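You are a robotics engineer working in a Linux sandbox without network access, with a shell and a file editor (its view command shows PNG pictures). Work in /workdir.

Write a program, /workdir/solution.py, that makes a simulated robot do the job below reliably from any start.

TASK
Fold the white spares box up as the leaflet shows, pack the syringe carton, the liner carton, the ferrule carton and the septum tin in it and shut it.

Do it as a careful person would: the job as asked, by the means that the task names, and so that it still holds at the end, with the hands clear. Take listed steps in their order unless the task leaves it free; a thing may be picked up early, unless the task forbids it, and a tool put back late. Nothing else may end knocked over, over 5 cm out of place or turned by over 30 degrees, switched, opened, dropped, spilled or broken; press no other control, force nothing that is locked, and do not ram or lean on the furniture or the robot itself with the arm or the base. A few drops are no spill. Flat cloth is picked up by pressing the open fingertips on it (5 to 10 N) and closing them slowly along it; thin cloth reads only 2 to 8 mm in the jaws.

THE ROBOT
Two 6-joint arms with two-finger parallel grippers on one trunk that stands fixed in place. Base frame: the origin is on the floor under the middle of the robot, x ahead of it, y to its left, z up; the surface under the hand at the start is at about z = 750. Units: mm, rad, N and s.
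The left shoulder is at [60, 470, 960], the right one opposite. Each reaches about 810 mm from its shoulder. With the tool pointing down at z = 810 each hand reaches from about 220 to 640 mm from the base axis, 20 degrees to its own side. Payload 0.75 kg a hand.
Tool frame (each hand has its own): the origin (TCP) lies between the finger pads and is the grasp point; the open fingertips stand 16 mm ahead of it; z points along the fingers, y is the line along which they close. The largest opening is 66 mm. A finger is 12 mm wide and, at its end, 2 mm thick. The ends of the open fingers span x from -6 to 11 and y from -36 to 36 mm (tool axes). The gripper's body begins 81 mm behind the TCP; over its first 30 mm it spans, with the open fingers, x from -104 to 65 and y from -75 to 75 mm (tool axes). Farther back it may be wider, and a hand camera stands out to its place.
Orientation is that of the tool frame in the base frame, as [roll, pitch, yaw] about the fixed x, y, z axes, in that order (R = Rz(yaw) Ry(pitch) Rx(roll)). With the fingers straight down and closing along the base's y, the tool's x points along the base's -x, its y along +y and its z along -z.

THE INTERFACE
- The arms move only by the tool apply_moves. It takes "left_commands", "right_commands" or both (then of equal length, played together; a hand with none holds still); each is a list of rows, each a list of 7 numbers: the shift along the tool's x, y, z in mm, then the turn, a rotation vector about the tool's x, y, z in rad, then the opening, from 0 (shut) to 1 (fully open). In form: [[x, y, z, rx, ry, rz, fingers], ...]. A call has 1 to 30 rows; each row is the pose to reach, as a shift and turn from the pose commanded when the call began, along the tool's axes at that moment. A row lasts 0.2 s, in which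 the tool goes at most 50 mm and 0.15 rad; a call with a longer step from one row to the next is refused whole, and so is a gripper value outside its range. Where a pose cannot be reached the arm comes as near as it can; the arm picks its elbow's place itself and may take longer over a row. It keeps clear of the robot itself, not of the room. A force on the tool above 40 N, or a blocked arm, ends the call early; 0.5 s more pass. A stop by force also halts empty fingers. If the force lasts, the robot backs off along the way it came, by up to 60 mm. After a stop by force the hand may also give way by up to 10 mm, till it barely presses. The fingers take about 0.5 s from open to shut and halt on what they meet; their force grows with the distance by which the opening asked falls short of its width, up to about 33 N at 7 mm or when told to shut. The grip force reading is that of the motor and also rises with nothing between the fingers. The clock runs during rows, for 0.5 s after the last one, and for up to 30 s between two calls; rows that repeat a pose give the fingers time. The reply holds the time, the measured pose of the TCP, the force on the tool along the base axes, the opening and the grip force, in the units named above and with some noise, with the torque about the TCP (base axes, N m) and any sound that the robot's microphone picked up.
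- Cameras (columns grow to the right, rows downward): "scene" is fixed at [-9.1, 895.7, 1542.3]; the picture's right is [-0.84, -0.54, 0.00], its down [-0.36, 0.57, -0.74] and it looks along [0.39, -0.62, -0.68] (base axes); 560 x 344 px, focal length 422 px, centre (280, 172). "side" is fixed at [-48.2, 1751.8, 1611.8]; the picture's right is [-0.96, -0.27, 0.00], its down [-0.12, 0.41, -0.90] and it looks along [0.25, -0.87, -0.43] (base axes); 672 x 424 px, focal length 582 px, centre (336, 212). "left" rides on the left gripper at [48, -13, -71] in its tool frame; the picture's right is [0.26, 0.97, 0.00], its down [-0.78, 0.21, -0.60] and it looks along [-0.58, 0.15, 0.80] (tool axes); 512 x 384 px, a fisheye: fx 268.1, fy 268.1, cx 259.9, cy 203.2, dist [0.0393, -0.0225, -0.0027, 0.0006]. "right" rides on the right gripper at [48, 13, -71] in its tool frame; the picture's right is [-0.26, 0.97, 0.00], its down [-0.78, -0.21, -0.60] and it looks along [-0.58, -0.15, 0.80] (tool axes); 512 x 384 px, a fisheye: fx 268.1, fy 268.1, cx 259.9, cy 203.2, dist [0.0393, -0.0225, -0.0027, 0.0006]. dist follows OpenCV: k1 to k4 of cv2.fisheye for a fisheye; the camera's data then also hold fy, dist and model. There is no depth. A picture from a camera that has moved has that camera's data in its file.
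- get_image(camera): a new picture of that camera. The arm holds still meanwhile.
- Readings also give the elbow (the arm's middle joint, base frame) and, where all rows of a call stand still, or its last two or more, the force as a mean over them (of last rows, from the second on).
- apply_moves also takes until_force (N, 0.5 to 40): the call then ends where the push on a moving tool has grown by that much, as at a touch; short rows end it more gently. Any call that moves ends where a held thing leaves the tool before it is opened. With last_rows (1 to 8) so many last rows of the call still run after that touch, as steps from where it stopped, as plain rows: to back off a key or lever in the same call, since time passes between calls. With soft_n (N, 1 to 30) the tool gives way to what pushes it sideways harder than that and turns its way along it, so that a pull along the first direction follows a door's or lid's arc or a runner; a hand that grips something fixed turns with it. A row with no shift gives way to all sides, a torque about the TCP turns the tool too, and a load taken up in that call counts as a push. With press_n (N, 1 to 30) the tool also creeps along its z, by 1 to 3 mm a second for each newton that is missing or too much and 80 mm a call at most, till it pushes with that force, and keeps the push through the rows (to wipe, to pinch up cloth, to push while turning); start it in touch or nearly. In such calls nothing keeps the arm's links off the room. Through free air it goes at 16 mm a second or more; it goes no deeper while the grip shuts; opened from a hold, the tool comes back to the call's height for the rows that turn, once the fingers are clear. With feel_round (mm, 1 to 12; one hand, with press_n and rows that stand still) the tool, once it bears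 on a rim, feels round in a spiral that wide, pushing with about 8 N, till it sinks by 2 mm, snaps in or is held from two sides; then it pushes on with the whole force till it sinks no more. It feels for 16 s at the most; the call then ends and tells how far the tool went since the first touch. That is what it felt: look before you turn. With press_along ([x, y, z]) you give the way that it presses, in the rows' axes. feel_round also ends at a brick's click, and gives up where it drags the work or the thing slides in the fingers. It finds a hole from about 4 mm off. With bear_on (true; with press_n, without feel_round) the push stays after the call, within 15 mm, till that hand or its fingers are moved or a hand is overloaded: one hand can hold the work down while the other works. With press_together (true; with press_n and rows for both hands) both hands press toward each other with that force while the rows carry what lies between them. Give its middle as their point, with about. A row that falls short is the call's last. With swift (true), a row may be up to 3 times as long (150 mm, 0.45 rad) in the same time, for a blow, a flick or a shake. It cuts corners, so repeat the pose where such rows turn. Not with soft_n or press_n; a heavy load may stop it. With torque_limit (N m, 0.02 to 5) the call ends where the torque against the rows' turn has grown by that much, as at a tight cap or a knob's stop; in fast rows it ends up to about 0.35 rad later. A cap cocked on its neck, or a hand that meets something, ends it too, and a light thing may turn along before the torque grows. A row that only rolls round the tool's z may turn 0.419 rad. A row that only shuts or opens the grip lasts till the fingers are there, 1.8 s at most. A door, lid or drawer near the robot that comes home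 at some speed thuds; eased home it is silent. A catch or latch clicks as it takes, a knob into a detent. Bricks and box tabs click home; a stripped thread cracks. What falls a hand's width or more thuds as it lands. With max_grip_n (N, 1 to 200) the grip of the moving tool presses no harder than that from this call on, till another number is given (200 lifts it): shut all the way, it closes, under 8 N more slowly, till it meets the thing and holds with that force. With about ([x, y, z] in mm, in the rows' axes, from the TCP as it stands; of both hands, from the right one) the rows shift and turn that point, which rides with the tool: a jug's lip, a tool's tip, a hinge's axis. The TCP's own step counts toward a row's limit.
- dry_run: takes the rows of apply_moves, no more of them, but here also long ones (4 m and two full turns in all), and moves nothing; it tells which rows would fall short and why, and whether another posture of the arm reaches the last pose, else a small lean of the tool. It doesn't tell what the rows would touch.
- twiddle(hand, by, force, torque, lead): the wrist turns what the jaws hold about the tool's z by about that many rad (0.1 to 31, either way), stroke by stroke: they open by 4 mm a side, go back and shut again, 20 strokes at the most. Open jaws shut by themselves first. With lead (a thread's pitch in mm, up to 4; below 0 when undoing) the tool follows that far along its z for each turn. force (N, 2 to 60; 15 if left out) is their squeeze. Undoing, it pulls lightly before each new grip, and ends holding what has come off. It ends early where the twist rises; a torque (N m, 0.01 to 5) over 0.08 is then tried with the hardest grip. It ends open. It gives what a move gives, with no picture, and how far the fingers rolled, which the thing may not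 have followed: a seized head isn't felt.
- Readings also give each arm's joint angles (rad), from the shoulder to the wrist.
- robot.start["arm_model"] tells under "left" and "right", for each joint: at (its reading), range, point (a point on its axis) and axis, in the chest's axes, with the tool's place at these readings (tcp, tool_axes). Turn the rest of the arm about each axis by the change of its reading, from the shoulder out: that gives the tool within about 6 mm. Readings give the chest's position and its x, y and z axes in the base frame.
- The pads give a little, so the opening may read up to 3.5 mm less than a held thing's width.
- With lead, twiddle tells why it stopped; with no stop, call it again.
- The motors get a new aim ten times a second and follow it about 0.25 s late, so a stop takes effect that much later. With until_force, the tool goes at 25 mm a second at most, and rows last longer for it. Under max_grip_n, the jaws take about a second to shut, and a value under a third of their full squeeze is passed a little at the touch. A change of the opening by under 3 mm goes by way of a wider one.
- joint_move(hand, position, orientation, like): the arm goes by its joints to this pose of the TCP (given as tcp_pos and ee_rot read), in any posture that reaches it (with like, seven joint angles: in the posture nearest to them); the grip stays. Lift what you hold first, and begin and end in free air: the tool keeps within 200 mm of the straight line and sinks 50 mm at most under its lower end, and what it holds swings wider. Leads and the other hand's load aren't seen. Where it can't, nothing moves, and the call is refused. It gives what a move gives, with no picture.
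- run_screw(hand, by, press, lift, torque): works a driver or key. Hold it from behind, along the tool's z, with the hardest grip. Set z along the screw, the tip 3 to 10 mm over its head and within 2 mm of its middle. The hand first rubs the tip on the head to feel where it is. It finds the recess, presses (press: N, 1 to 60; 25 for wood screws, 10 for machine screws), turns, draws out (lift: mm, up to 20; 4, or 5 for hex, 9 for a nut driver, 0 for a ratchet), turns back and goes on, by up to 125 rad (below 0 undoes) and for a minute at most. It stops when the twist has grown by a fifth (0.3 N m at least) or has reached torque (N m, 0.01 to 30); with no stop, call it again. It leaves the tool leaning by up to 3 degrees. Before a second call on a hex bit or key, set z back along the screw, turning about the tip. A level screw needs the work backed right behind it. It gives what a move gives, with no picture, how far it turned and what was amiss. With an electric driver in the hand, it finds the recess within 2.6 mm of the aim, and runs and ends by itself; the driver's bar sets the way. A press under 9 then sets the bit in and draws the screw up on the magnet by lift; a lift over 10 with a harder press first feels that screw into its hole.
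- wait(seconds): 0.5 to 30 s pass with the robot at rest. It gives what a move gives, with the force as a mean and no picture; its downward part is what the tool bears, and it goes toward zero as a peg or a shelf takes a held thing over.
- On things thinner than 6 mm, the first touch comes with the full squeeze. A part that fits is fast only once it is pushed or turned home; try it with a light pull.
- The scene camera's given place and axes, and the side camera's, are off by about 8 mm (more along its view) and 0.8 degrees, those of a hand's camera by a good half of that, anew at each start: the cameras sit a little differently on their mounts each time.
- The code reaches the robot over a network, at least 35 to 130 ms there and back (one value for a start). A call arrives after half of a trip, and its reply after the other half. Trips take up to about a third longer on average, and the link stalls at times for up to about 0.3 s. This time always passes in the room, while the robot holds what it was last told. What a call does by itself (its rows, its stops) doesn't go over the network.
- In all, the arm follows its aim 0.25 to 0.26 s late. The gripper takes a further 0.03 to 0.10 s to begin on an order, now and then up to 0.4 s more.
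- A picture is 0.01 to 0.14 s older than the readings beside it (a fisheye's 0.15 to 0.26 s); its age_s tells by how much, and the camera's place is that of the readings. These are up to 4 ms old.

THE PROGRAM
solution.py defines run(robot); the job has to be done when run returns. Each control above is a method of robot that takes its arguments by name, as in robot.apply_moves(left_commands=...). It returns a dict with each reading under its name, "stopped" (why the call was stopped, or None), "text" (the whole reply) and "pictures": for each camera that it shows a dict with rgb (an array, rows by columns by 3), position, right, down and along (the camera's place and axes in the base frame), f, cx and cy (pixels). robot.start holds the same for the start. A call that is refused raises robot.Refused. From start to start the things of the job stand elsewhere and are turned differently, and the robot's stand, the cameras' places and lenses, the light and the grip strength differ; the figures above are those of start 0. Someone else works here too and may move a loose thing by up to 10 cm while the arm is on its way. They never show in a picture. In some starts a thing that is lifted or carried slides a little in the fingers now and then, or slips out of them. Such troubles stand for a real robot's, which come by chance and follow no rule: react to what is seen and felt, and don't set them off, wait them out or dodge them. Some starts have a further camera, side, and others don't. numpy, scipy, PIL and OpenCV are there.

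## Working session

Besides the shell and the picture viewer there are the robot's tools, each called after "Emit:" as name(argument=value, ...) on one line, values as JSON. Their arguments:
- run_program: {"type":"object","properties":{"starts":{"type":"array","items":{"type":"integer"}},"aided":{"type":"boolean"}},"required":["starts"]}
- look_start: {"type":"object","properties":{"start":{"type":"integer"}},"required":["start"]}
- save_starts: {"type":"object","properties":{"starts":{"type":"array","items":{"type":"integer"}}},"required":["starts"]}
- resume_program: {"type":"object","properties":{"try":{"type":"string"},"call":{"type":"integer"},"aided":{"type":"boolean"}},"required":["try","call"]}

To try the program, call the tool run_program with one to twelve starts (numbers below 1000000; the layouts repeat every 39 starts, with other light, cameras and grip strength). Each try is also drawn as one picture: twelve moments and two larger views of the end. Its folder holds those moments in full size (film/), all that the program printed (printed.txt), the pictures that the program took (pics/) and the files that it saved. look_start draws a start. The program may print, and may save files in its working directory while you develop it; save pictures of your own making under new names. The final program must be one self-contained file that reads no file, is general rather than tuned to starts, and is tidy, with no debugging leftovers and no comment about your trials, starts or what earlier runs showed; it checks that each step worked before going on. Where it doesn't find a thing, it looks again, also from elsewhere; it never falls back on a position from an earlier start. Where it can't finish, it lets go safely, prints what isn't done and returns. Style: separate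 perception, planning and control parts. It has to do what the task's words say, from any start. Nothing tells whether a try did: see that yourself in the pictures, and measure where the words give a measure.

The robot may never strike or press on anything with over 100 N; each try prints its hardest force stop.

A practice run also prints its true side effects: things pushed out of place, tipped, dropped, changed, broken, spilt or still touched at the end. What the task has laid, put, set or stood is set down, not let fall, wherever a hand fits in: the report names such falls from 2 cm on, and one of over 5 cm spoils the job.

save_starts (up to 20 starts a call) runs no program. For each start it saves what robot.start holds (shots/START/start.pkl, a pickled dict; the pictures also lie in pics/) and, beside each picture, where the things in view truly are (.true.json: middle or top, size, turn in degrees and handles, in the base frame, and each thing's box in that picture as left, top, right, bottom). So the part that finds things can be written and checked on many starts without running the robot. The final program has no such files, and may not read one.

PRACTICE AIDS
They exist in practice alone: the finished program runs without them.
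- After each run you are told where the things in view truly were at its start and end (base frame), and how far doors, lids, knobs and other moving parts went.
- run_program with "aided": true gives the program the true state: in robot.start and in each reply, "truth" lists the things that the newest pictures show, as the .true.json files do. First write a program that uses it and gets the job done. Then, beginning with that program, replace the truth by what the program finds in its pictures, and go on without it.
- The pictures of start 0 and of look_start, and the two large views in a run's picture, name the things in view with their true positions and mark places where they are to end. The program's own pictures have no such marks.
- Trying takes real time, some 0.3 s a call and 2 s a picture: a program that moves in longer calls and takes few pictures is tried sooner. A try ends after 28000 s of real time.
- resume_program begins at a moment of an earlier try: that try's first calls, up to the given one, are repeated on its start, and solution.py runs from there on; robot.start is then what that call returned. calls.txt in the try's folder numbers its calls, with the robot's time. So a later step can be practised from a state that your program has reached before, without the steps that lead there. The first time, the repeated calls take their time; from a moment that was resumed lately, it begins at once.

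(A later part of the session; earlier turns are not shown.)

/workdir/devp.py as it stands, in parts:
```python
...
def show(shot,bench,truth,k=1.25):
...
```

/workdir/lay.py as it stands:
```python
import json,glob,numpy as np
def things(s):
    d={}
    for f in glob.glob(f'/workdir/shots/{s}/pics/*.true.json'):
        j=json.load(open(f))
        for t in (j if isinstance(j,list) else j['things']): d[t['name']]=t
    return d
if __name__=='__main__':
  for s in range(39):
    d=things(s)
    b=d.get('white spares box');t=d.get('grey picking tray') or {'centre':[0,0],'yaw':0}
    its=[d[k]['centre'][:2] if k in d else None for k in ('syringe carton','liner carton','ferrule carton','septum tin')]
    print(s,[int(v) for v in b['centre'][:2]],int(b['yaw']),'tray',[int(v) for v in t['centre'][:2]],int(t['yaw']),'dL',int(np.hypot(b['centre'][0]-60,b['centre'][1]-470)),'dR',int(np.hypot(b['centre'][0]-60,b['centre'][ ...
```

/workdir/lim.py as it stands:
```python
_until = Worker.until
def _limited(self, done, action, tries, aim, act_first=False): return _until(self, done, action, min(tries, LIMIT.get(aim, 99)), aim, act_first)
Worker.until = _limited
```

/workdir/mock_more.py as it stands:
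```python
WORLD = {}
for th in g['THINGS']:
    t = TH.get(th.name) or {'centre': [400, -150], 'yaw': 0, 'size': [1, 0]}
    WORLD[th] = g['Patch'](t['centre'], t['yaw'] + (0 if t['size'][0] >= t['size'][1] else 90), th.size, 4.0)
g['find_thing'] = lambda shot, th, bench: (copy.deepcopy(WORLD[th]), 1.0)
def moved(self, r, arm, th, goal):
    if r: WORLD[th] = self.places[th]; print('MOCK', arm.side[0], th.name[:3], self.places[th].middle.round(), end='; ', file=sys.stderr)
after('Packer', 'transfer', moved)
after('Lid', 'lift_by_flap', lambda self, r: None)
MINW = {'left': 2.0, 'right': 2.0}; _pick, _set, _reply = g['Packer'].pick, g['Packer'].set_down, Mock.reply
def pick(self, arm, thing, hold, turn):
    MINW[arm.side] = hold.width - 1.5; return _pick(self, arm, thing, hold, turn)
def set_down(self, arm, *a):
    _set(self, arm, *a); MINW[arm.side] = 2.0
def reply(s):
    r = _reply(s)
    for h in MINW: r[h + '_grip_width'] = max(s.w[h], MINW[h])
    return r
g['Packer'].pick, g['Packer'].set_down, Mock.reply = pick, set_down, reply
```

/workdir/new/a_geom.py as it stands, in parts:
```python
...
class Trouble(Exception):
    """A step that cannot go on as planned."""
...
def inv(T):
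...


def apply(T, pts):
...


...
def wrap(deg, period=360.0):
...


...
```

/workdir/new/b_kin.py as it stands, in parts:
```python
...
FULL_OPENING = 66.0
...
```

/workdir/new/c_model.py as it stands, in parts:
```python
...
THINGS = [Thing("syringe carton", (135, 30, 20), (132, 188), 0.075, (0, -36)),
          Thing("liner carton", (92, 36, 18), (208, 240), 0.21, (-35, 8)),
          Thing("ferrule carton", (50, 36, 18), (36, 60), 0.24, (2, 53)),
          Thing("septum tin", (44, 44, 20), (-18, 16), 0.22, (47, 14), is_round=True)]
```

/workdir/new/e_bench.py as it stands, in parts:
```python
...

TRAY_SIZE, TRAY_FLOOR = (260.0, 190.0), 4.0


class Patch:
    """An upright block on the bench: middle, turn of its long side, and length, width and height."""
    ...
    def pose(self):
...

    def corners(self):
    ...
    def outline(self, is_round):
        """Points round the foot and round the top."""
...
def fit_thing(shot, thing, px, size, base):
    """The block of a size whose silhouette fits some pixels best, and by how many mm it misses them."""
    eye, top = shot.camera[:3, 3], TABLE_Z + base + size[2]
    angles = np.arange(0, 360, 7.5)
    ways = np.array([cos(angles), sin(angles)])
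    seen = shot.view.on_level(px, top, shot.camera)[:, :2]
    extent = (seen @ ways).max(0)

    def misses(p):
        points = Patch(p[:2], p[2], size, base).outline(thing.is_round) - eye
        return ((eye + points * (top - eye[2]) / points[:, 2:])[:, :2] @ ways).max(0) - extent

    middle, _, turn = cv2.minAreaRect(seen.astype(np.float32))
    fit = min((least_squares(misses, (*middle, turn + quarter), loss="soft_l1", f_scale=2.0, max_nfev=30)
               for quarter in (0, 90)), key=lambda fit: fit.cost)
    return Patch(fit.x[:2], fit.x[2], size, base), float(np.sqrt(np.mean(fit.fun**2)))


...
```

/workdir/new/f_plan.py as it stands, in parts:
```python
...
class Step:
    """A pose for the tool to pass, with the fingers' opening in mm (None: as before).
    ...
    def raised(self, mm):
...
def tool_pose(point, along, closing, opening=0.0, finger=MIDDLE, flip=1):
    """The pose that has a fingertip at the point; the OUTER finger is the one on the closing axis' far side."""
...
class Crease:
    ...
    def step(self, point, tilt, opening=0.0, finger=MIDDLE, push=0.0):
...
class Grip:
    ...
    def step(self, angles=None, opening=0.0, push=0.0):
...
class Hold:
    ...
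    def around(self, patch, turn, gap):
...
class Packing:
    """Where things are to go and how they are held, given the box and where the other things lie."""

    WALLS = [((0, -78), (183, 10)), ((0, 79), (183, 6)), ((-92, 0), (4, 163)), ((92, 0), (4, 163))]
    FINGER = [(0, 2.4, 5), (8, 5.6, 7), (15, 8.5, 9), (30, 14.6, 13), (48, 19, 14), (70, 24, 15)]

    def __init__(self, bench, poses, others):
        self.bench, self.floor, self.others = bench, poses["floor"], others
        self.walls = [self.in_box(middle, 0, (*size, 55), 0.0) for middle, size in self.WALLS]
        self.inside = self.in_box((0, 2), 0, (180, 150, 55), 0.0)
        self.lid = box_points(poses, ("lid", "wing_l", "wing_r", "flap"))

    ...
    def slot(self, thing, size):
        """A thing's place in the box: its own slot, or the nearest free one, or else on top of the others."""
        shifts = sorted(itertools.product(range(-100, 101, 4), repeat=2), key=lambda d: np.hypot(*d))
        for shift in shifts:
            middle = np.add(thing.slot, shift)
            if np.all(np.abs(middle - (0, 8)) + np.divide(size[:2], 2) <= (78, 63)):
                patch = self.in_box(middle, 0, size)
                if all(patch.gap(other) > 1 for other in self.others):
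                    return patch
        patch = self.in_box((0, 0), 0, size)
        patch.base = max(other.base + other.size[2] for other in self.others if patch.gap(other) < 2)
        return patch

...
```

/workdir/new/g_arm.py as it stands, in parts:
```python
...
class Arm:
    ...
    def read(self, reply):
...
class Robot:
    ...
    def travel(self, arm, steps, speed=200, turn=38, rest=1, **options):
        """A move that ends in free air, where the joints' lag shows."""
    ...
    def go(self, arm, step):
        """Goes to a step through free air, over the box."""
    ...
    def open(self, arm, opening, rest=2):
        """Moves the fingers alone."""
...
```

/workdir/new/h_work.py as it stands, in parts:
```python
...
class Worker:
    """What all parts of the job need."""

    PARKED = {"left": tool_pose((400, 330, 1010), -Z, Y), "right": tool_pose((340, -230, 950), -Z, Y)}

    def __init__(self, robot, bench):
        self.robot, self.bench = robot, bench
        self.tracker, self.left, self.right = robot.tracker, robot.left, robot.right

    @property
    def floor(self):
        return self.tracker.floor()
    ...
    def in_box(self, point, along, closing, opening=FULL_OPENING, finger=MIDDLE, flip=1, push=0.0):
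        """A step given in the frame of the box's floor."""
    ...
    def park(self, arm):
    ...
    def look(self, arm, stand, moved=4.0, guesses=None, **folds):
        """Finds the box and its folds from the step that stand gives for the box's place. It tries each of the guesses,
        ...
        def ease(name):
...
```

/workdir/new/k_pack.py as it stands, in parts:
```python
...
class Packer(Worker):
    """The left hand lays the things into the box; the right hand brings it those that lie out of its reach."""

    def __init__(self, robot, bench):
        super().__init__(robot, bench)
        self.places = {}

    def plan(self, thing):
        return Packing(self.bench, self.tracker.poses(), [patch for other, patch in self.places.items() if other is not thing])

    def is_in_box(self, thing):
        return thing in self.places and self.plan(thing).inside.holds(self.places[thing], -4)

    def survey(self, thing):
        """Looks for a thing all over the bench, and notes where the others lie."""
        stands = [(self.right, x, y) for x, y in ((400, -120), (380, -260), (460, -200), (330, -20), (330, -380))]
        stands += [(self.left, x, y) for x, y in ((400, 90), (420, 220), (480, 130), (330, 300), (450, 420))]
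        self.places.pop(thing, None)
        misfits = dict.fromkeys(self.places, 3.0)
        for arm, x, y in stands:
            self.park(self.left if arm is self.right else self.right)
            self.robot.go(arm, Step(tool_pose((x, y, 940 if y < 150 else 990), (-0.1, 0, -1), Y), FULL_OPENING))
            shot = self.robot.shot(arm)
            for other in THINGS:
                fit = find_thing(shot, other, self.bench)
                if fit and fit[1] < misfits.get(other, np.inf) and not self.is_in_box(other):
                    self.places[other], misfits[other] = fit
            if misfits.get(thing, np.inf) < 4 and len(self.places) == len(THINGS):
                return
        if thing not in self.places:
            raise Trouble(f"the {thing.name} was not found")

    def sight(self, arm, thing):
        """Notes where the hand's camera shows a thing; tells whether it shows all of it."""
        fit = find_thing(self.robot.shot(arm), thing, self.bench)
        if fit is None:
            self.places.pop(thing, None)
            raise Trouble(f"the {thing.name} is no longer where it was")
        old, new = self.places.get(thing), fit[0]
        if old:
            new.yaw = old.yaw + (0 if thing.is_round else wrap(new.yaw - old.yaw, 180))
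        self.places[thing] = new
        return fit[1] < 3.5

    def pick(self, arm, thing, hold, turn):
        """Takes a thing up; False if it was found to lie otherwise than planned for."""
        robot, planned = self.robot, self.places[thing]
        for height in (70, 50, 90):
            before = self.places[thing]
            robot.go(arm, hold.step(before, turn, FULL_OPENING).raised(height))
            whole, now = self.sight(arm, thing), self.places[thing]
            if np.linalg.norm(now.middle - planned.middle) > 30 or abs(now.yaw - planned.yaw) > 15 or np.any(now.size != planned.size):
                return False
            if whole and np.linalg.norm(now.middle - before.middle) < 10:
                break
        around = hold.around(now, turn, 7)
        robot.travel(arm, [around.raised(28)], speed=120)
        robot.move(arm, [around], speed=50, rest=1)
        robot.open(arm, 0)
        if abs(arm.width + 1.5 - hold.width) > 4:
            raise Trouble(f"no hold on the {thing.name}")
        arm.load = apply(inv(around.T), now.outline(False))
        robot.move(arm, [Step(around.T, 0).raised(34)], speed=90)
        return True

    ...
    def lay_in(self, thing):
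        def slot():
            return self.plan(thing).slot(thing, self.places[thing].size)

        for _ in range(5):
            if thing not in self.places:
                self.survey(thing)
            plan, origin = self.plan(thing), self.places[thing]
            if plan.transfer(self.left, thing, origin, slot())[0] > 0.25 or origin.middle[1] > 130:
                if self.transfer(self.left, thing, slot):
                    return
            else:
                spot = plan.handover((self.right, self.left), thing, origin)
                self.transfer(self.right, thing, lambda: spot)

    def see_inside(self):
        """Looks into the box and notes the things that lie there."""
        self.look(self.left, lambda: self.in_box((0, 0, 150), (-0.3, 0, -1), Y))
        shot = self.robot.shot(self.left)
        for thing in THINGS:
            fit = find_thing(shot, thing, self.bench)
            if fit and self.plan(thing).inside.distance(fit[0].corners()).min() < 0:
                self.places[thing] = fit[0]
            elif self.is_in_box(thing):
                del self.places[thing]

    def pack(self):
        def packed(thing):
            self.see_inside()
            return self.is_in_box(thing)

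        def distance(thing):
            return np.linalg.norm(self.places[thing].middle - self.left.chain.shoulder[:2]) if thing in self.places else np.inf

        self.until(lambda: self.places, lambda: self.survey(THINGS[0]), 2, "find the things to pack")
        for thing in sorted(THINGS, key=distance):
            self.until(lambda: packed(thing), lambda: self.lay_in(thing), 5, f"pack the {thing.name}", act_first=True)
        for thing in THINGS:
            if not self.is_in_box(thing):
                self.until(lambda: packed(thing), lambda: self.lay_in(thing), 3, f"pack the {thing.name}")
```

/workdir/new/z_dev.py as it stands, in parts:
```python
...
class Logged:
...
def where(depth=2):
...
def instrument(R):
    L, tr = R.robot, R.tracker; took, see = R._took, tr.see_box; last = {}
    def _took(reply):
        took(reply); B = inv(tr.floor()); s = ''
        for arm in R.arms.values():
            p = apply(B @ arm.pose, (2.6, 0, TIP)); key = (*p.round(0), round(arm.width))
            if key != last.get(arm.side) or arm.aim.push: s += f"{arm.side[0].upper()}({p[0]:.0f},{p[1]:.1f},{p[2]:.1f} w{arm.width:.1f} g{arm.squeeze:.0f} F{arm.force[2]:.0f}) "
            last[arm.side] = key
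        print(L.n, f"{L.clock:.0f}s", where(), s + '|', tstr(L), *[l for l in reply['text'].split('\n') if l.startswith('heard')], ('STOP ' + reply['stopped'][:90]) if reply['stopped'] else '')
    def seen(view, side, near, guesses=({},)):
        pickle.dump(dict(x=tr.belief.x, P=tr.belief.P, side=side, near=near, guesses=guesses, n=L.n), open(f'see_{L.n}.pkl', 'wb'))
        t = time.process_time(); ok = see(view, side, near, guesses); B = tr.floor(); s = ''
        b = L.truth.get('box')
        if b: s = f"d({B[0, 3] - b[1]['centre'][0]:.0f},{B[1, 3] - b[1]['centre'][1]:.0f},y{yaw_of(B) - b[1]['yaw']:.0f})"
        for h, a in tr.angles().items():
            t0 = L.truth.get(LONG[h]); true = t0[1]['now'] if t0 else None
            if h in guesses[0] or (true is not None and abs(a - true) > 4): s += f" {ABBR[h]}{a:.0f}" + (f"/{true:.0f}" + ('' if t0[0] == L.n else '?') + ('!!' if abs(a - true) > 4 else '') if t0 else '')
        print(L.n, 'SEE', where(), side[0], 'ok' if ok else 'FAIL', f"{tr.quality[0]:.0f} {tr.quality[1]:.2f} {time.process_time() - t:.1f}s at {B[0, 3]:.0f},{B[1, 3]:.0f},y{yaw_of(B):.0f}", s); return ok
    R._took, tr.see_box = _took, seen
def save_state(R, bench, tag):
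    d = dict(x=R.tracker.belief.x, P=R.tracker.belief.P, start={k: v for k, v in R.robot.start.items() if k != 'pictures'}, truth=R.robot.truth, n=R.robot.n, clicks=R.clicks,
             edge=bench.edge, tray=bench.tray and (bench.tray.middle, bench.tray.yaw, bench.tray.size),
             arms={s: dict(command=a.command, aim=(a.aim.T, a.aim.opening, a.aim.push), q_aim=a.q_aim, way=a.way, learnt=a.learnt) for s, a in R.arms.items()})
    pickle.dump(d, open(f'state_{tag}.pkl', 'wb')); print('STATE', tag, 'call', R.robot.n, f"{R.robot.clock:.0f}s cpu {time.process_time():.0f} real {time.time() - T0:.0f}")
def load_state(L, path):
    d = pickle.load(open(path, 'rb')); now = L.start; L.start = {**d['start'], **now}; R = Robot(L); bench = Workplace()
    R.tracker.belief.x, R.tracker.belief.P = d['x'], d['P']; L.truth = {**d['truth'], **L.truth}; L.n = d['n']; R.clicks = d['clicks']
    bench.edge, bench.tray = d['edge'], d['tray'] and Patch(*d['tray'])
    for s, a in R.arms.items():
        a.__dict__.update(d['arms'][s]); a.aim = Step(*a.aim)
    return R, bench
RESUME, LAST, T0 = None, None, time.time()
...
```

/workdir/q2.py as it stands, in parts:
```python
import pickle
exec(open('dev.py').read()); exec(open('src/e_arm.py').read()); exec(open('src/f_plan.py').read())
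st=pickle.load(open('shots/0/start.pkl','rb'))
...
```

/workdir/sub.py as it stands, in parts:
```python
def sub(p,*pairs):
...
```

View /workdir/v/a.png

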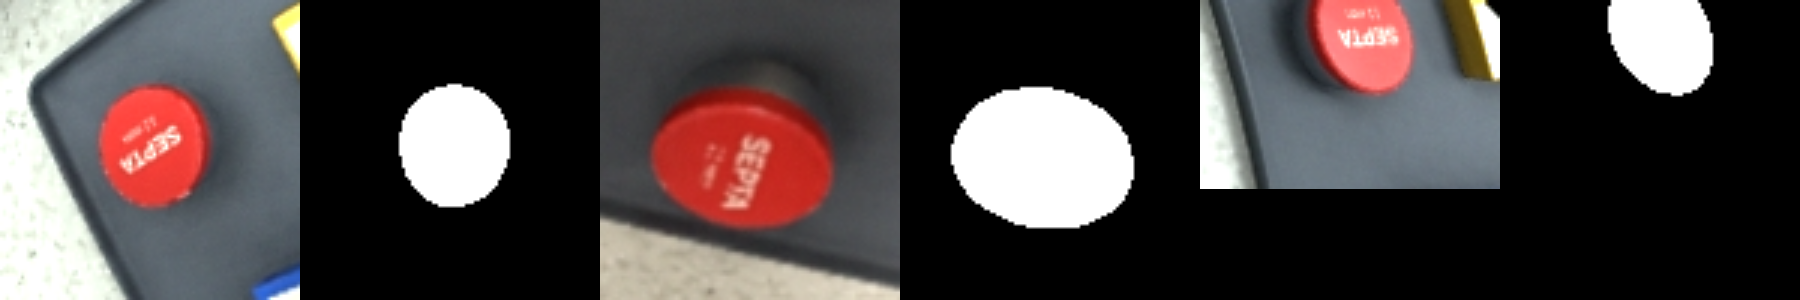

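```bash
cd /workdir; python3 - <<'EOF'
from sub import sub
sub('e_bench.py','''    extent = (seen @ ways).max(0)

    def misses(p):
        points = Patch(p[:2], p[2], size, base).outline(thing.is_round) - eye
''','''    extent, coloured = (seen @ ways).max(0), TIN_LID if thing.is_round else size[2]

    def misses(p):
        points = Patch(p[:2], p[2], (*size[:2], coloured), base + size[2] - coloured).outline(thing.is_round) - eye
''','''TRAY_SIZE, TRAY_FLOOR = (260.0, 190.0), 4.0
''','''TRAY_SIZE, TRAY_FLOOR = (260.0, 190.0), 4.0
TIN_LID = 5.0       # only so much of the tin's height is red
''')
sub('f_plan.py','''    WALLS = [((0, -78), (183, 10)), ((0, 79), (183, 6)), ((-92, 0), (4, 163)), ((92, 0), (4, 163))]''',
'''    WALLS = [((0, -78), (183, 10)), ((-62, 78), (60, 8)), ((62, 78), (60, 8)), ((-92, 0), (4, 163)), ((92, 0), (4, 163))]''',
'''("lid", "wing_l", "wing_r", "flap"))''','''("lid", "wing_l", "wing_r", "flap"))''',
'''<= (78, 63)):''','''<= (82, 64)):''')
sub('h_work.py','tool_pose((340, -230, 950), -Z, Y)','tool_pose((330, -380, 960), -Z, Y)')
s=open('new/k_pack.py').read()
a=s.index('    def survey(self, thing):'); b=s.index('        around = hold.around(now, turn, 7)')
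s=s[:a]+'''    def survey(self, thing):
        """Looks for a thing, at first on the tray and then all over the bench, and notes where the others lie."""
        spots = [self.bench.tray.middle + shift for shift in ((0, 0), (-40, 70), (40, -70), (70, 40), (-50, -110))]
        spots += [self.floor[:2, 3], (430, 60), (330, 120), (470, 250), (330, 380), (430, -200), (330, -330)]
        self.places.pop(thing, None)
        misfits = dict.fromkeys(self.places, self.WHOLE)
        for count, (x, y) in enumerate(spots):
            arm = self.left if y > 0 else self.right
            stands = [Step(tool_pose((max(x - 30, 290), y, z), -Z, Y), FULL_OPENING) for z in (1000, 960, 930)]
            self.park(self.left if arm is self.right else self.right)
            self.robot.go(arm, next((stand for stand in stands if self.bench.ease(arm, [stand]) > 0.1), stands[-1]))
            shot = self.robot.shot(arm)
            for other in THINGS:
                fit = find_thing(shot, other, self.bench)
                if fit and fit[1] < misfits.get(other, np.inf):
                    self.places[other], misfits[other] = fit
            if misfits.get(thing, np.inf) < self.WHOLE + count and (len(self.places) == len(THINGS) or count > 1):
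                return
        if thing not in self.places:
            raise Trouble(f"the {thing.name} was not found")

    def locate(self, arm, thing, hold, turn):
        """Looks at a thing from above the hold on it, from several places if need be, till all of it is seen."""
        fits = []
        for height, aside in ((70, 20), (100, 45), (60, 0), (130, 20)):
            before = self.places[thing]
            above = hold.step(before, turn, FULL_OPENING).raised(height)
            stand = Step(above.T @ pose(None, aside * X), FULL_OPENING)
            self.robot.go(arm, stand if self.bench.ease(arm, [stand]) > 0 else above)
            fit = find_thing(self.robot.shot(arm), thing, self.bench)
            if fit:
                fit[0].yaw = before.yaw + (0 if thing.is_round else wrap(fit[0].yaw - before.yaw, 180))
                fits.append(fit)
                self.places[thing] = min(fits, key=lambda fit: fit[1])[0]
                if fit[1] < self.WHOLE:
                    return
        if not fits:
            del self.places[thing]
            raise Trouble(f"the {thing.name} is no longer where it was")

    def pick(self, arm, thing, hold, turn):
        """Takes a thing up; False if it was found to lie otherwise than planned for."""
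        robot, planned = self.robot, self.places[thing]
        self.locate(arm, thing, hold, turn)
        now = self.places[thing]
        if np.linalg.norm(now.middle - planned.middle) > 20 or abs(now.yaw - planned.yaw) > 12 or np.any(now.size != planned.size):
            return False
'''+s[b:]
s=s.replace('''reach."""

    def __init__''','''reach."""

    WHOLE = 3.5     # a thing that is seen whole fits its outline within so many mm

    def __init__''')
s=s.replace('''        robot.travel(arm, [around.raised(28)], speed=120)''','''        robot.travel(arm, [around.raised(mm) for mm in (45, 28)], speed=120)''')
s=s.replace('''            plan, origin = self.plan(thing), self.places[thing]
''','''            if self.is_in_box(thing):
                return
            plan, origin = self.plan(thing), self.places[thing]
''')
a=s.index('    def see_inside(self):'); b=s.index('    def pack(self):')
s=s[:a]+'''    def see_inside(self):
        """Looks into the box, a second time from elsewhere if a thing that was laid there does not show."""
        unseen = {thing for thing in THINGS if self.is_in_box(thing)}
        for point, along in (((0, 0, 150), (-0.3, 0, -1)), ((-30, 30, 190), (-0.1, -0.1, -1))):
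            self.look(self.left, lambda: self.in_box(point, along, Y))
            shot = self.robot.shot(self.left)
            for thing in THINGS:
                fit = find_thing(shot, thing, self.bench)
                if fit and self.plan(thing).inside.distance(fit[0].corners()).min() < 0:
                    self.places[thing] = fit[0]
                    unseen.discard(thing)
            if not unseen:
                return
        for thing in unseen:
            del self.places[thing]

'''+s[b:]
open('new/k_pack.py','w').write(s)
sub('z_dev.py','''    R._took, tr.see_box = _took, seen
''','''    R._took, tr.see_box = _took, seen
    global find_thing
    find = find_thing
    def found(shot, thing, bench):
        fit = find(shot, thing, bench); t = L.truth.get(thing.name)
        if fit and where().split('<')[0] != 'survey' or fit and fit[1] < 4: print(L.n, 'THING', thing.name[:4], fit[0].middle.round(), f"y{fit[0].yaw % 180:.0f} w{fit[0].size[1]:.0f} m{fit[1]:.1f}", t and (fit[0].middle - t[1]['centre'][:2]).round(), t and f"z{t[1]['centre'][2]:.0f} tilt{t[1].get('tilt')}", apply(inv(tr.floor()), (*fit[0].middle, 0))[:2].round())
        return fit
    find_thing = found
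    pick = Packer.pick
    def picked(s, arm, thing, hold, turn):
        print(L.n, 'PICK', arm.side, thing.name, 'width', hold.width, 'tilt', round(np.degrees(np.arccos(-hold.T[2, 2]))), 'turn', turn); return pick(s, arm, thing, hold, turn)
    Packer.pick = picked
''')
EOF
./mk "RESUME={3:'/workdir/runs/086_start3/state_wings.pkl'}" "LAST='shut'" "LIMIT={'shut the lid':1,'pack the syringe carton':2,'pack the liner carton':2,'pack the ferrule carton':2,'pack the septum tin':2}" lim.py
```

```text
ok
```

Emit:
resume_program(try="086_start3", call=401, aided=true)

```text
start 3: the program ran to its end; ended at 1065 s after 118 calls; force stops 0; side effects: none; picture: runs/088_start3/film.png
truly, at the start (base frame, mm): white spares box middle [389.0, 211.0, 751.0], turned -4.0 degrees; syringe carton middle [431.0, -115.0, 764.0], turned -83.0 degrees; white spares box inside top [389.0, 213.0, 753.0], turned -4.0 degrees; liner carton middle [350.0, -112.0, 763.0], turned -88.0 degrees; ferrule carton middle [264.0, -87.0, 763.0], turned -81.0 degrees; septum tin middle [271.0, -173.0, 764.0], turned -85.0 degrees; white spares box front wall middle [381.0, 103.0, 751.0], turned to -0.0 degrees (shut 90.0, open 0.0); white spares box left front ear middle [264.0, 112.0, 751.0], turned to -0.0 degrees (shut 90.0, open 0.0); white spares box wall top middle [379.0, 74.0, 751.0], turned to -0.0 degrees (shut 90.0, open 0.0); white spares box left side middle [271.0, 219.0, 751.0], turned to 0.0 degrees (shut 90.0, open 0.0); white spares box inner wall middle [377.0, 44.0, 751.0], turned to -0.0 degrees (shut 90.0, open 0.0); grey picking tray middle [343.0, -122.0, 756.0], turned -85.0 degrees; white spares box right front ear middle [499.0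, 96.0, 751.0], turned to -0.0 degrees (shut 90.0, open 0.0); white spares box right side middle [507.0, 204.0, 751.0], turned to 0.0 degrees (shut 90.0, open 0.0); white spares box back wall middle [396.0, 319.0, 751.0], turned to -0.0 degrees (shut 90.0, open 0.0); white spares box left back ear middle [278.0, 327.0, 751.0], turned to 0.0 degrees (shut 90.0, open 0.0)
truly, at the end (base frame, mm): white spares box middle [389.0, 226.0, 751.0], turned -9.0 degrees; syringe carton middle [380.0, 193.0, 763.0], turned 171.0 degrees; white spares box inside top [389.0, 228.0, 753.0], turned -9.0 degrees; septum tin middle [436.0, 231.0, 763.0], turned -162.0 degrees; white spares box wall top middle [377.0, 149.0, 805.0], turned to 79.8 degrees (shut 90.0, open 0.0); white spares box front wall middle [377.0, 145.0, 778.0], turned to 89.6 degrees (shut 90.0, open 0.0); white spares box inner wall middle [378.0, 152.0, 780.0], turned to 99.3 degrees (shut 90.0, open 0.0); white spares box lid flap middle [379.0, 156.0, 779.0], turned to 87.7 degrees (shut 90.0, open 0.0); white spares box right front ear middle [439.0, 139.0, 778.0], turned to 89.6 degrees (shut 90.0, open 0.0); white spares box lid middle [390.0, 232.0, 803.0], turned to 92.4 degrees (shut 90.0, open 0.0); white spares box left lid wing middle [303.0, 242.0, 782.0], turned to 88.6 degrees (shut 90.0, open 0.0); white spares box left side middle [298.0, 240.0, 778.0], turned to 89.5 degrees (shut 90.0, open 0.0); white spares box right lid wing middle [476.0, 216.0, 782.0], turned to 88.0 degrees (shut 90.0, open 0.0); white spares box right side middle [480.0, 212.0, 778.0], turned to 89.5 degrees (shut 90.0, open 0.0); white spares box back wall middle [402.0, 307.0, 778.0], turned to 89.0 degrees (shut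 90.0, open 0.0); white spares box right back ear middle [463.0, 293.0, 778.0], turned to 91.9 degrees (shut 90.0, open 0.0)
truly, parts that move: white spares box front wall turns from 90 (shut) to 0 (open) degrees: -0 at the start, -0 to 90.3 on the way, 89.6 at the end; white spares box left front ear turns from 90 (shut) to 0 (open) degrees: -0 at the start, -0 to 89.6 on the way, 89.6 at the end; white spares box wall top turns from 90 (shut) to 0 (open) degrees: -0 at the start, -0 to 80.5 on the way, 79.8 at the end; white spares box left side turns from 90 (shut) to 0 (open) degrees: 0 at the start, 0 to 89.5 on the way, 89.5 at the end; white spares box inner wall turns from 90 (shut) to 0 (open) degrees: -0 at the start, -0 to 99.3 on the way, 99.3 at the end; white spares box right front ear turns from 90 (shut) to 0 (open) degrees: -0 at the start, -0 to 89.9 on the way, 89.6 at the end; white spares box right side turns from 90 (shut) to 0 (open) degrees: 0 at the start, 0 to 89.5 on the way, 89.5 at the end; white spares box back wall turns from 90 (shut) to 0 (open) degrees: -0 at the start, -0 to 90.6 on the way, 89 at the end
```

```bash
cd /workdir; W=160 KEEPR='s/xxx//' ./tr 088 3 401 600 | sed -E 's/R\([^)]*,(1[89][0-9]|2[0-9][0-9])\.[0-9] w65[^)]*\) //' | awk '!/ go /'
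```

```text
404 THING syri [ 427. -109.] y97 w30 m2.1 [-4.  6.] z764 tilt0 [  91. -335.]
404 THING line [ 347. -107.] y93 w36 m1.0 [-3.  5.] z763 tilt0 [  12. -344.]
404 THING ferr [261. -83.] y99 w36 m1.8 [-3.  4.] z763 tilt0 [ -76. -333.]
404 THING sept [ 269. -168.] y68 w44 m0.3 [-2.  5.] z764 tilt0 [ -56. -416.]
405 PICK left ferrule carton width 36.0 tilt 0 turn 0
407 THING ferr [262. -85.] y99 w36 m1.2 [-2.  2.] z763 tilt0 [ -76. -335.]
408 808s pick L(-74,-335.3,32.4 w50.3 g0 F4) | 388,230,0,y-8 
409 809s pick L(-75,-336.4,6.5 w50.3 g0 F4) | 388,230,0,y-8 
410 811s pick L(-75,-336.3,5.4 w34.5 g27 F11) | 388,230,0,y-8 
411 812s pick L(-75,-336.0,38.4 w34.5 g27 F-6) | 388,230,0,y-8 
413 SEE look l ok 16 1.00 0.3s at 387,233,y-8 d(-1,3,y-0) i93/99!!
414 820s set_down L(3,50.6,35.6 w34.5 g27 F5) | 388,230,0,y-8 
415 822s set_down L(2,51.9,8.6 w34.5 g27 F4) | 388,230,0,y-8 
416 824s set_down L(2,51.8,8.5 w41.3 g0 F-0) | 388,230,0,y-8 
417 825s set_down L(3,52.1,81.5 w41.3 g0 F-7) | 388,230,0,y-8 
419 SEE look l ok 25 0.92 0.3s at 386,234,y-8 d(-2,4,y-0) i94/99!!
420 THING ferr [398. 285.] y172 w36 m1.1 [-2.  3.] z762 tilt0 [ 4. 54.]
420 PICK left liner carton width 36.0 tilt 30 turn 0
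422 THING line [ 348. -110.] y92 w36 m1.0 [-2.  2.] z763 tilt0 [  12. -345.]
423 835s pick L(15,-349.2,38.9 w50.2 g0 F4) | 388,230,0,y-8 
424 836s pick L(15,-348.1,10.0 w50.2 g0 F5) | 388,230,0,y-8 
425 838s pick L(16,-349.7,10.5 w34.5 g26 F4) | 388,230,0,y-8 
426 839s pick L(13,-346.1,37.2 w34.5 g26 F-7) | 388,230,0,y-8 
430 SEE look l ok 17 1.00 0.2s at 387,232,y-8 d(-1,2,y-0)
431 857s set_down L(-30,6.1,38.2 w34.5 g27 F4) | 388,230,0,y-8 
432 859s set_down L(-31,7.9,13.0 w34.5 g27 F8) | 388,230,0,y-8 
433 861s set_down L(-30,6.6,13.8 w41.6 g0 F-0) | 389,230,0,y-8 
434 863s set_down L(-33,11.8,80.9 w41.6 g0 F-7) | 389,230,0,y-8 
437 SEE look l ok 25 0.88 0.3s at 387,233,y-8 d(-2,3,y-0)
438 THING line [358. 246.] y172 w36 m0.5 [-2.  3.] z762 tilt0 [-31.   9.]
438 THING ferr [399. 285.] y172 w36 m1.0 [-1.  3.] z762 tilt0 [ 4. 54.]
439 PICK right septum tin width 44.0 tilt 0 turn 342
441 THING sept [ 268. -169.] y90 w44 m0.6 [-3.  5.] z764 tilt0 [ -60. -414.]
442 884s pick R(-63,-414.4,35.8 w57.9 g0 F6) | 389,230,0,y-8 
443 886s pick L(-3,95.6,259.5 w65.7 g0 F2) R(-61,-412.1,8.3 w57.9 g0 F6) | 389,230,0,y-8 
444 887s pick L(-3,95.5,259.6 w65.7 g0 F1) R(-61,-412.2,7.9 w42.3 g27 F10) | 389,230,0,y-8 
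445 888s pick R(-59,-410.2,46.3 w42.3 g27 F-9) | 389,230,0,y-8 
447 893s set_down R(-32,-220.7,27.3 w42.3 g27 F3) | 389,230,0,y-8 
448 895s set_down R(-31,-218.0,5.1 w42.3 g27 F9) | 389,230,0,y-8 
449 896s set_down R(-31,-217.8,5.4 w49.4 g0 F-1) | 389,230,0,y-8 
450 898s set_down R(-30,-217.4,89.5 w49.4 g0 F-8) | 389,230,0,y-8 
451 PICK left septum tin width 44.0 tilt 0 turn 342
453 THING sept [325.  18.] y7 w44 m0.5 [-3.  2.] z760 tilt0 [ -30. -221.]
454 912s pick L(-30,-217.6,28.4 w58.4 g0 F4) R(32,-614.4,209.2 w66.2 g0 F0) | 389,230,0,y-8 
455 914s pick L(-28,-221.6,5.2 w58.4 g0 F3) | 389,230,0,y-8 
456 915s pick L(-27,-222.1,4.9 w42.6 g27 F4) | 389,230,0,y-8 
457 916s pick L(-29,-221.1,35.4 w42.6 g26 F-6) R(32,-614.6,209.3 w66.2 g0 F-2) | 389,230,0,y-8 
459 SEE look l ok 14 0.94 0.3s at 387,233,y-8 d(-2,3,y-0)
460 923s set_down L(49,8.9,35.8 w42.6 g27 F4) R(33,-614.0,209.9 w66.2 g0 F-1) | 389,230,0,y-8 
461 924s set_down L(47,9.7,8.2 w42.6 g27 F7) | 389,230,0,y-8 
462 927s set_down L(47,10.7,8.5 w49.3 g0 F2) | 389,230,0,y-8 
463 928s set_down L(46,10.9,82.3 w49.3 g0 F-7) | 389,230,0,y-8 
465 SEE look l ok 24 0.87 0.3s at 388,233,y-8 d(-1,3,y-0)
466 THING line [357. 245.] y172 w36 m0.5 [-3.  2.] z762 tilt0 [-32.   9.]
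466 THING ferr [399. 285.] y172 w36 m1.1 [-1.  3.] z762 tilt0 [ 4. 54.]
466 THING sept [434. 237.] y4 w44 m0.2 [-1.  2.] z763 tilt0 [45. 12.]
467 PICK right syringe carton width 30.0 tilt 0 turn 180
469 THING syri [ 429. -110.] y97 w30 m2.0 [-2.  5.] z764 tilt0 [  89. -332.]
470 942s pick R(85,-327.7,39.4 w43.8 g0 F4) | 389,230,0,y-8 
471 943s pick R(87,-329.5,8.9 w43.8 g0 F5) | 389,230,0,y-8 
472 944s pick R(86,-330.3,7.9 w28.4 g27 F7) | 389,230,0,y-8 
473 946s pick R(88,-329.6,49.2 w28.4 g27 F-8) | 389,230,0,y-8 
476 956s set_down R(-31,-220.1,27.6 w28.4 g27 F4) | 389,230,0,y-8 
477 958s set_down L(-3,95.6,260.1 w65.9 g0 F0) R(-32,-220.7,7.8 w28.4 g26 F10) | 389,230,0,y-8 
478 960s set_down R(-32,-220.7,8.0 w35.5 g0 F0) | 389,230,0,y-8 
479 962s set_down R(-30,-218.5,89.0 w35.5 g0 F-8) | 389,230,0,y-8 
480 PICK left syringe carton width 30.0 tilt 0 turn 180
483 THING syri [323.  15.] y180 w30 m1.7 [-1.  2.] z760 tilt0 [ -34. -223.]
484 980s pick L(-31,-224.6,32.3 w44.0 g0 F4) | 389,230,0,y-8 
485 982s pick L(-33,-225.2,4.8 w44.0 g0 F4) | 389,230,0,y-8 
486 983s pick L(-33,-225.1,4.4 w28.2 g27 F7) | 389,230,0,y-8 
487 984s pick L(-34,-223.0,35.1 w28.2 g27 F-6) | 389,230,0,y-8 
489 SEE look l ok 6 0.78 4.6s at 386,233,y-9 d(-3,3,y-1)
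490 994s set_down L(2,-37.1,35.3 w28.2 g26 F5) | 389,230,0,y-8 
491 996s set_down L(-2,-35.1,8.1 w28.2 g27 F7) | 389,230,0,y-8 
492 998s set_down L(-1,-34.8,8.2 w35.4 g0 F0) | 389,228,0,y-9 l=13 
493 999s set_down L(-2,-34.7,80.9 w35.4 g0 F-8) | 389,228,0,y-9 
495 SEE look l ok 26 0.90 0.3s at 388,231,y-8 d(-1,3,y1)
496 THING syri [378. 199.] y171 w30 m1.1 [-2.  2.] z763 tilt0 [ -6. -32.]
496 THING line [357. 249.] y174 w36 m0.6 [-2.  2.] z762 tilt0 [-33.  15.]
496 THING ferr [400. 284.] y172 w36 m1.4 [-1.  3.] z762 tilt0 [ 4. 56.]
496 THING sept [434. 235.] y4 w44 m0.2 [-1.  2.] z763 tilt0 [45. 12.]
STATE pack call 496 1006s cpu 15 real 221
498 SEE look l ok 32 0.93 0.3s at 388,231,y-8 d(-1,3,y1)
501 1018s close R(-2,-100.6,40.2 w65.9 g0 F5) | 389,228,0,y-9 
502 1019s close R(-0,-87.2,41.0 w65.9 g0 F4) | 389,228,0,y-9 
504 1031s close L(4,71.4,65.9 w66.0 g0 F-5) R(-1,-86.0,40.2 w65.9 g0 F3) | 389,227,1,y-9 b=91 l=34 
505 1033s close L(5,61.9,59.6 w66.0 g0 F-4) R(-0,-86.2,39.9 w65.9 g0 F4) | 390,226,0,y-9 l=59 wr=87 
506 1035s close L(5,60.1,59.7 w66.2 g0 F-4) R(-8,-125.9,111.7 w65.9 g0 F-8) | 389,224,0,y-8 l=58 
507 1037s close R(1,-90.0,117.0 w65.9 g0 F1) | 389,224,0,y-8 fl=59 
508 1040s close L(4,59.8,59.7 w66.2 g0 F-4) R(-0,-61.8,83.3 w65.9 g0 F5) | 390,229,0,y-8 b=87 l=67 fl=105 
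509 1041s close L(4,58.1,58.5 w66.2 g0 F-1) R(-0,-61.5,71.7 w65.9 g0 F4) | 390,229,0,y-8 b=89 l=69 fl=112 
510 1043s close L(5,56.5,55.0 w66.1 g0 F-2) R(-1,-63.0,61.0 w65.9 g0 F4) | 390,229,0,y-8 b=90 l=75 fl=114 
511 1045s close L(5,55.3,56.5 w66.2 g0 F-2) R(-7,-94.5,112.6 w65.9 g0 F-7) | 390,228,0,y-9 l=74 fl=97 
512 1047s close L(4,52.3,49.0 w66.2 g0 F-1) R(-7,-95.6,112.6 w65.9 g0 F-6) | 389,227,0,y-9 b=91 l=86 fl=94 wr=88 
513 1048s close R(-1,-65.7,79.3 w65.9 g0 F3) | 389,226,0,y-9 
514 1050s close L(5,50.9,49.6 w66.2 g0 F-2) R(-4,-64.1,57.3 w65.9 g0 F11) | 389,226,0,y-9 b=90 l=91 fl=89 rb=93 
515 1054s close L(-1,81.7,159.9 w66.2 g0 F-7) R(-4,-63.5,57.2 w65.9 g0 F10) | 389,226,0,y-9 sl=90 sr=90 l=92 fl=88 
516 1058s close L(0,81.7,161.0 w66.2 g0 F-7) R(-8,-105.7,143.2 w65.9 g0 F-5) | 389,226,0,y-9 b=89 lb=92 rb=92 
517 1062s wait L(1,81.9,162.4 w66.2 g0 F-5) R(-8,-106.4,143.7 w65.9 g0 F-5) | 389,226,0,y-9 
519 SEE look l ok 11 0.96 1.9s at 389,237,y-9 d(-0,11,y0) b100/89?!! l84/92!! fl59/88!!
STATE shut call 519 1065s cpu 18 real 287
DONE
```

View /workdir/runs/088_start3/film.png

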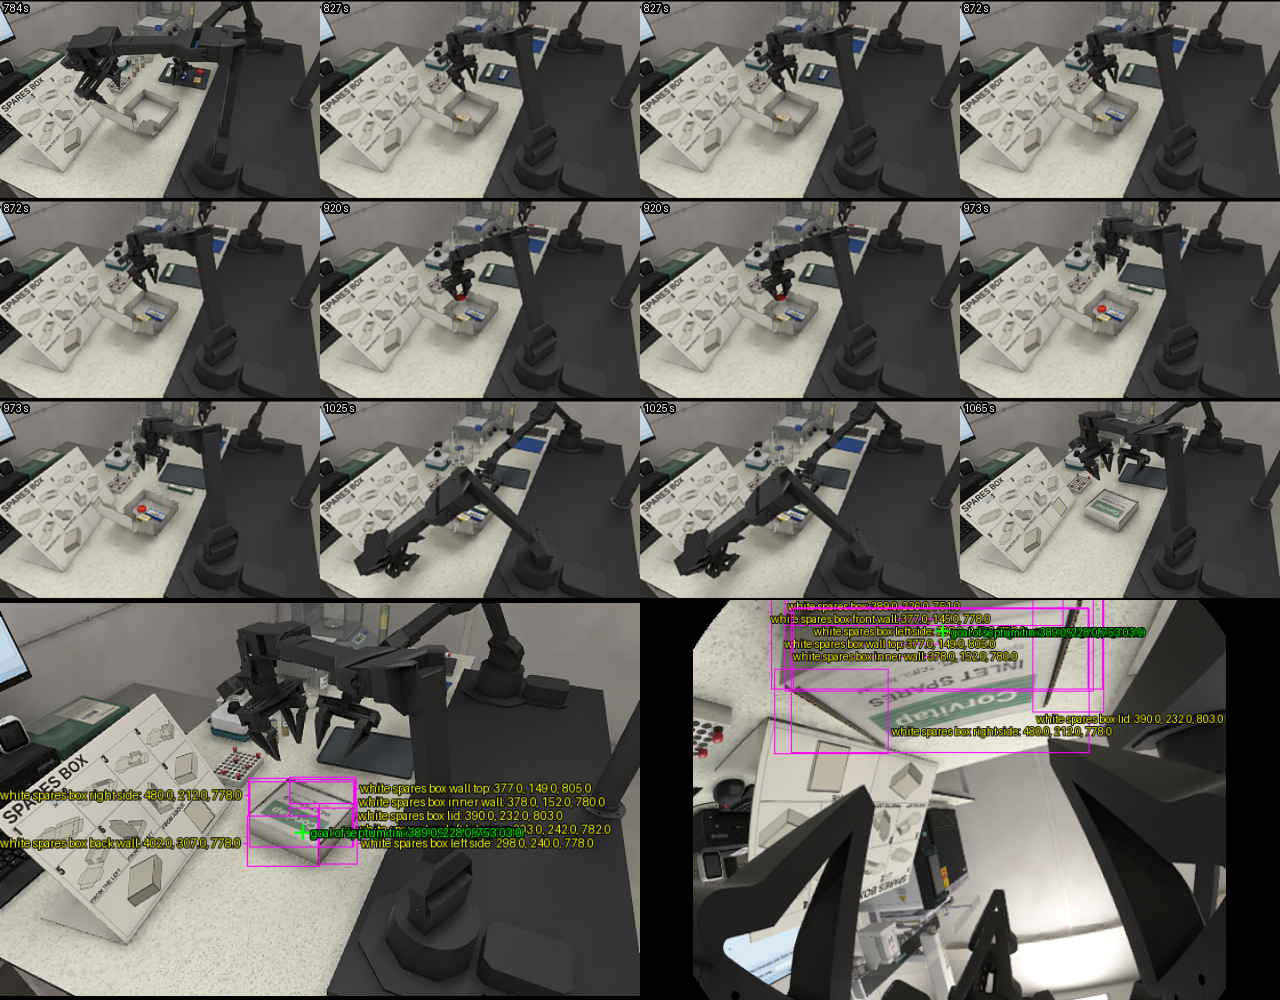

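```bash
cd /workdir; cat fr.py; cat mock.py | head -70
```

```text
from dev import *
from lay import things
rows=[]
for S in range(39):
    TH=things(S); b=TH['white spares box']; t=TH.get('grey picking tray')
    if not t: print(S,'no tray'); continue
    st=pickle.load(open(f'shots/{S}/start.pkl','rb'))
    class Rb: start=st
    R=Robot(Rb); W=Workplace(); W.edge=180 if b['centre'][0]<388 else 231 if b['centre'][0]<440 else 281
    W.tray=Patch(t['centre'],t['yaw']+90,(260,190,12)); c=W.tray.corners()
    x,y,yaw=W.place_for_front(0); F=flat_pose(x,y,750,yaw)
    def e(F,along,slant,w=56):
        cr=Crease(F,'front',-1,along=along)
        return W.ease(R.right,[cr.step(xz(119,0),slant,w,OUTER),cr.step(xz(102,0),slant,w,OUTER),cr.step(xz(90,3),slant,w,OUTER),cr.step(Crease.on_flap(30,97),slant,w,OUTER)])
    rows.append((c[:,1].max(),S,W.edge,np.round(t['centre'][:2]),round(W.tray.yaw%180),(x,y,yaw),[round(e(F,a,s),2) for a,s in((-15,-48),(-55,-48),(-15,-40),(-55,-40))]))
for r in sorted(rows,key=lambda r:-r[0])[:16]: print(round(r[0]),*r[1:])
"""Kinematic smoke test: python3 mock.py START"""
import sys, os, pickle, copy, json, glob
import numpy as np
sys.path.insert(0, '/workdir'); from lay import things
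S = int(sys.argv[1]); os.makedirs(f'/tmp/mock_start{S}', exist_ok=True); os.chdir(f'/tmp/mock_start{S}')
g = {'__name__': 'sol'}; exec(compile(open('/workdir/solution.py').read(), 'solution.py', 'exec'), g)
Rotation = g['Rotation']; st = pickle.load(open(f'/workdir/shots/{S % 39}/start.pkl', 'rb')); TH = things(S % 39)
class Mock:
    class Refused(Exception): pass
    def __init__(s):
        s.start = st; s.ch = {h: g['Chain'](st, h) for h in ('left', 'right')}
        s.q = {h: np.array(st[h + '_joint angles'])[g['Chain'].USED] for h in s.ch}; s.w = {h: 66. for h in s.ch}; s.t = 0; s.n = 0
        st['truth'] = list(TH.values())
    def reply(s):
        s.n += 1; r = {'stopped': None, 'text': '', 'clock': s.t, 'truth': list(TH.values()), 'pictures': st['pictures']}
        for h in s.ch:
            T = s.ch[h].forward(s.q[h])
            r.update({h + '_tcp_pos': T[:3, 3].tolist(), h + '_ee_rot': Rotation.from_matrix(T[:3, :3]).as_euler('xyz').tolist(), h + '_joint angles': np.insert(s.q[h], 2, 0).tolist(),
                      h + '_grip_width': max(s.w[h], 2.0), h + '_gripper_force': 10. * (s.w[h] < 2), h + '_wrist_force': [0, 0, 0], h + '_wrist_torque': [0, 0, 0]})
        return r
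    def apply_moves(s, **a):
        for h in s.ch:
            rows = a.get(h + '_commands'); T0 = s.ch[h].forward(s.q[h]); assert rows is None or 1 <= len(rows) <= 30
            for r in rows or []:
                q = s.ch[h].inverse(T0 @ g['from_six'](np.array(r[:6])), s.q[h]); assert q is not None
                if np.abs(q - s.q[h]).max() > 0.6: print('MOCK big joint step', h, (q - s.q[h]).round(2), q.round(2), file=sys.stderr)
                s.q[h] = q; s.w[h] = r[6] * 66
        s.t += 0.5 + 0.2 * max(len(a.get(h + '_commands') or []) for h in s.ch); return s.reply()
    def joint_move(s, hand, position, orientation, like):
        s.q[hand] = s.ch[hand].inverse(g['pose'](Rotation.from_euler('xyz', orientation).as_matrix(), position), np.array(like)[g['Chain'].USED]); s.t += 3; return s.reply()
    def get_image(s, camera): return {'pictures': st['pictures'], 'truth': list(TH.values())}
    def wait(s, seconds): return s.reply()
    def dry_run(s, **a): return s.reply()
b = TH['white spares box']; T = g['Tracker']
T.see_box = lambda *a, **k: True; T.see_fingers = lambda *a: True
T.find_blank = lambda self, *a: self.place_box(*b['centre'][:2], b['yaw'], 1, 1) or 3.0
t = TH.get('grey picking tray') or {'centre': [b['centre'][0], b['centre'][1] - 400], 'yaw': 0}
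EDGE = float(sys.argv[2]) if len(sys.argv) > 2 else 175 if b['centre'][0] < 388 else 225 if b['centre'][0] < 440 else 275
g['find_bench_edge'] = lambda *a: EDGE
g['find_tray'] = lambda *a: g['Patch'](t['centre'], t['yaw'] + 90, (260, 190, 12))
def after(cls, name, f):
    old = getattr(g[cls], name)
    def new(self, *a, **k):
        r = old(self, *a, **k); f(self, r, *a); return r
    new.__name__ = name; setattr(g[cls], name, new)
after('Folder', 'pinch', lambda self, r, n: self.tracker.expect(n, 22, 1))
after('FrontWall', 'crease_and_leave', lambda self, r, st, a: print('MOCK front to', a, end='; ', file=sys.stderr))
after('FrontWall', 'curl_edge', lambda self, r: None)
after('FrontWall', 'press_home', lambda self, r: setattr(self.robot, 'clicks', 2))
if os.path.exists('/workdir/mock_more.py'): exec(open('/workdir/mock_more.py').read())
m = Mock()
if isinstance(g.get('RESUME'), str):
    d = pickle.load(open(g['RESUME'], 'rb')); m.q = {h: a['q_aim'].copy() for h, a in d['arms'].items()}
    for h, a in d['arms'].items(): m.q[h] = m.ch[h].inverse(a['command'], m.q[h])
    TH = {k: v[1] for k, v in d['truth'].items()}; m.start = m.reply()
g['run'](m); sys.stdout = sys.__stdout__
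print('mock', S, 'edge', EDGE, round(m.t), 's', m.n, 'calls', flush=True); os.system('grep -h -A40 CRASH more.txt | tail -4; grep -h -E "TROUBLE|Trying" more.txt | cut -c1-150 | uniq -c')
```

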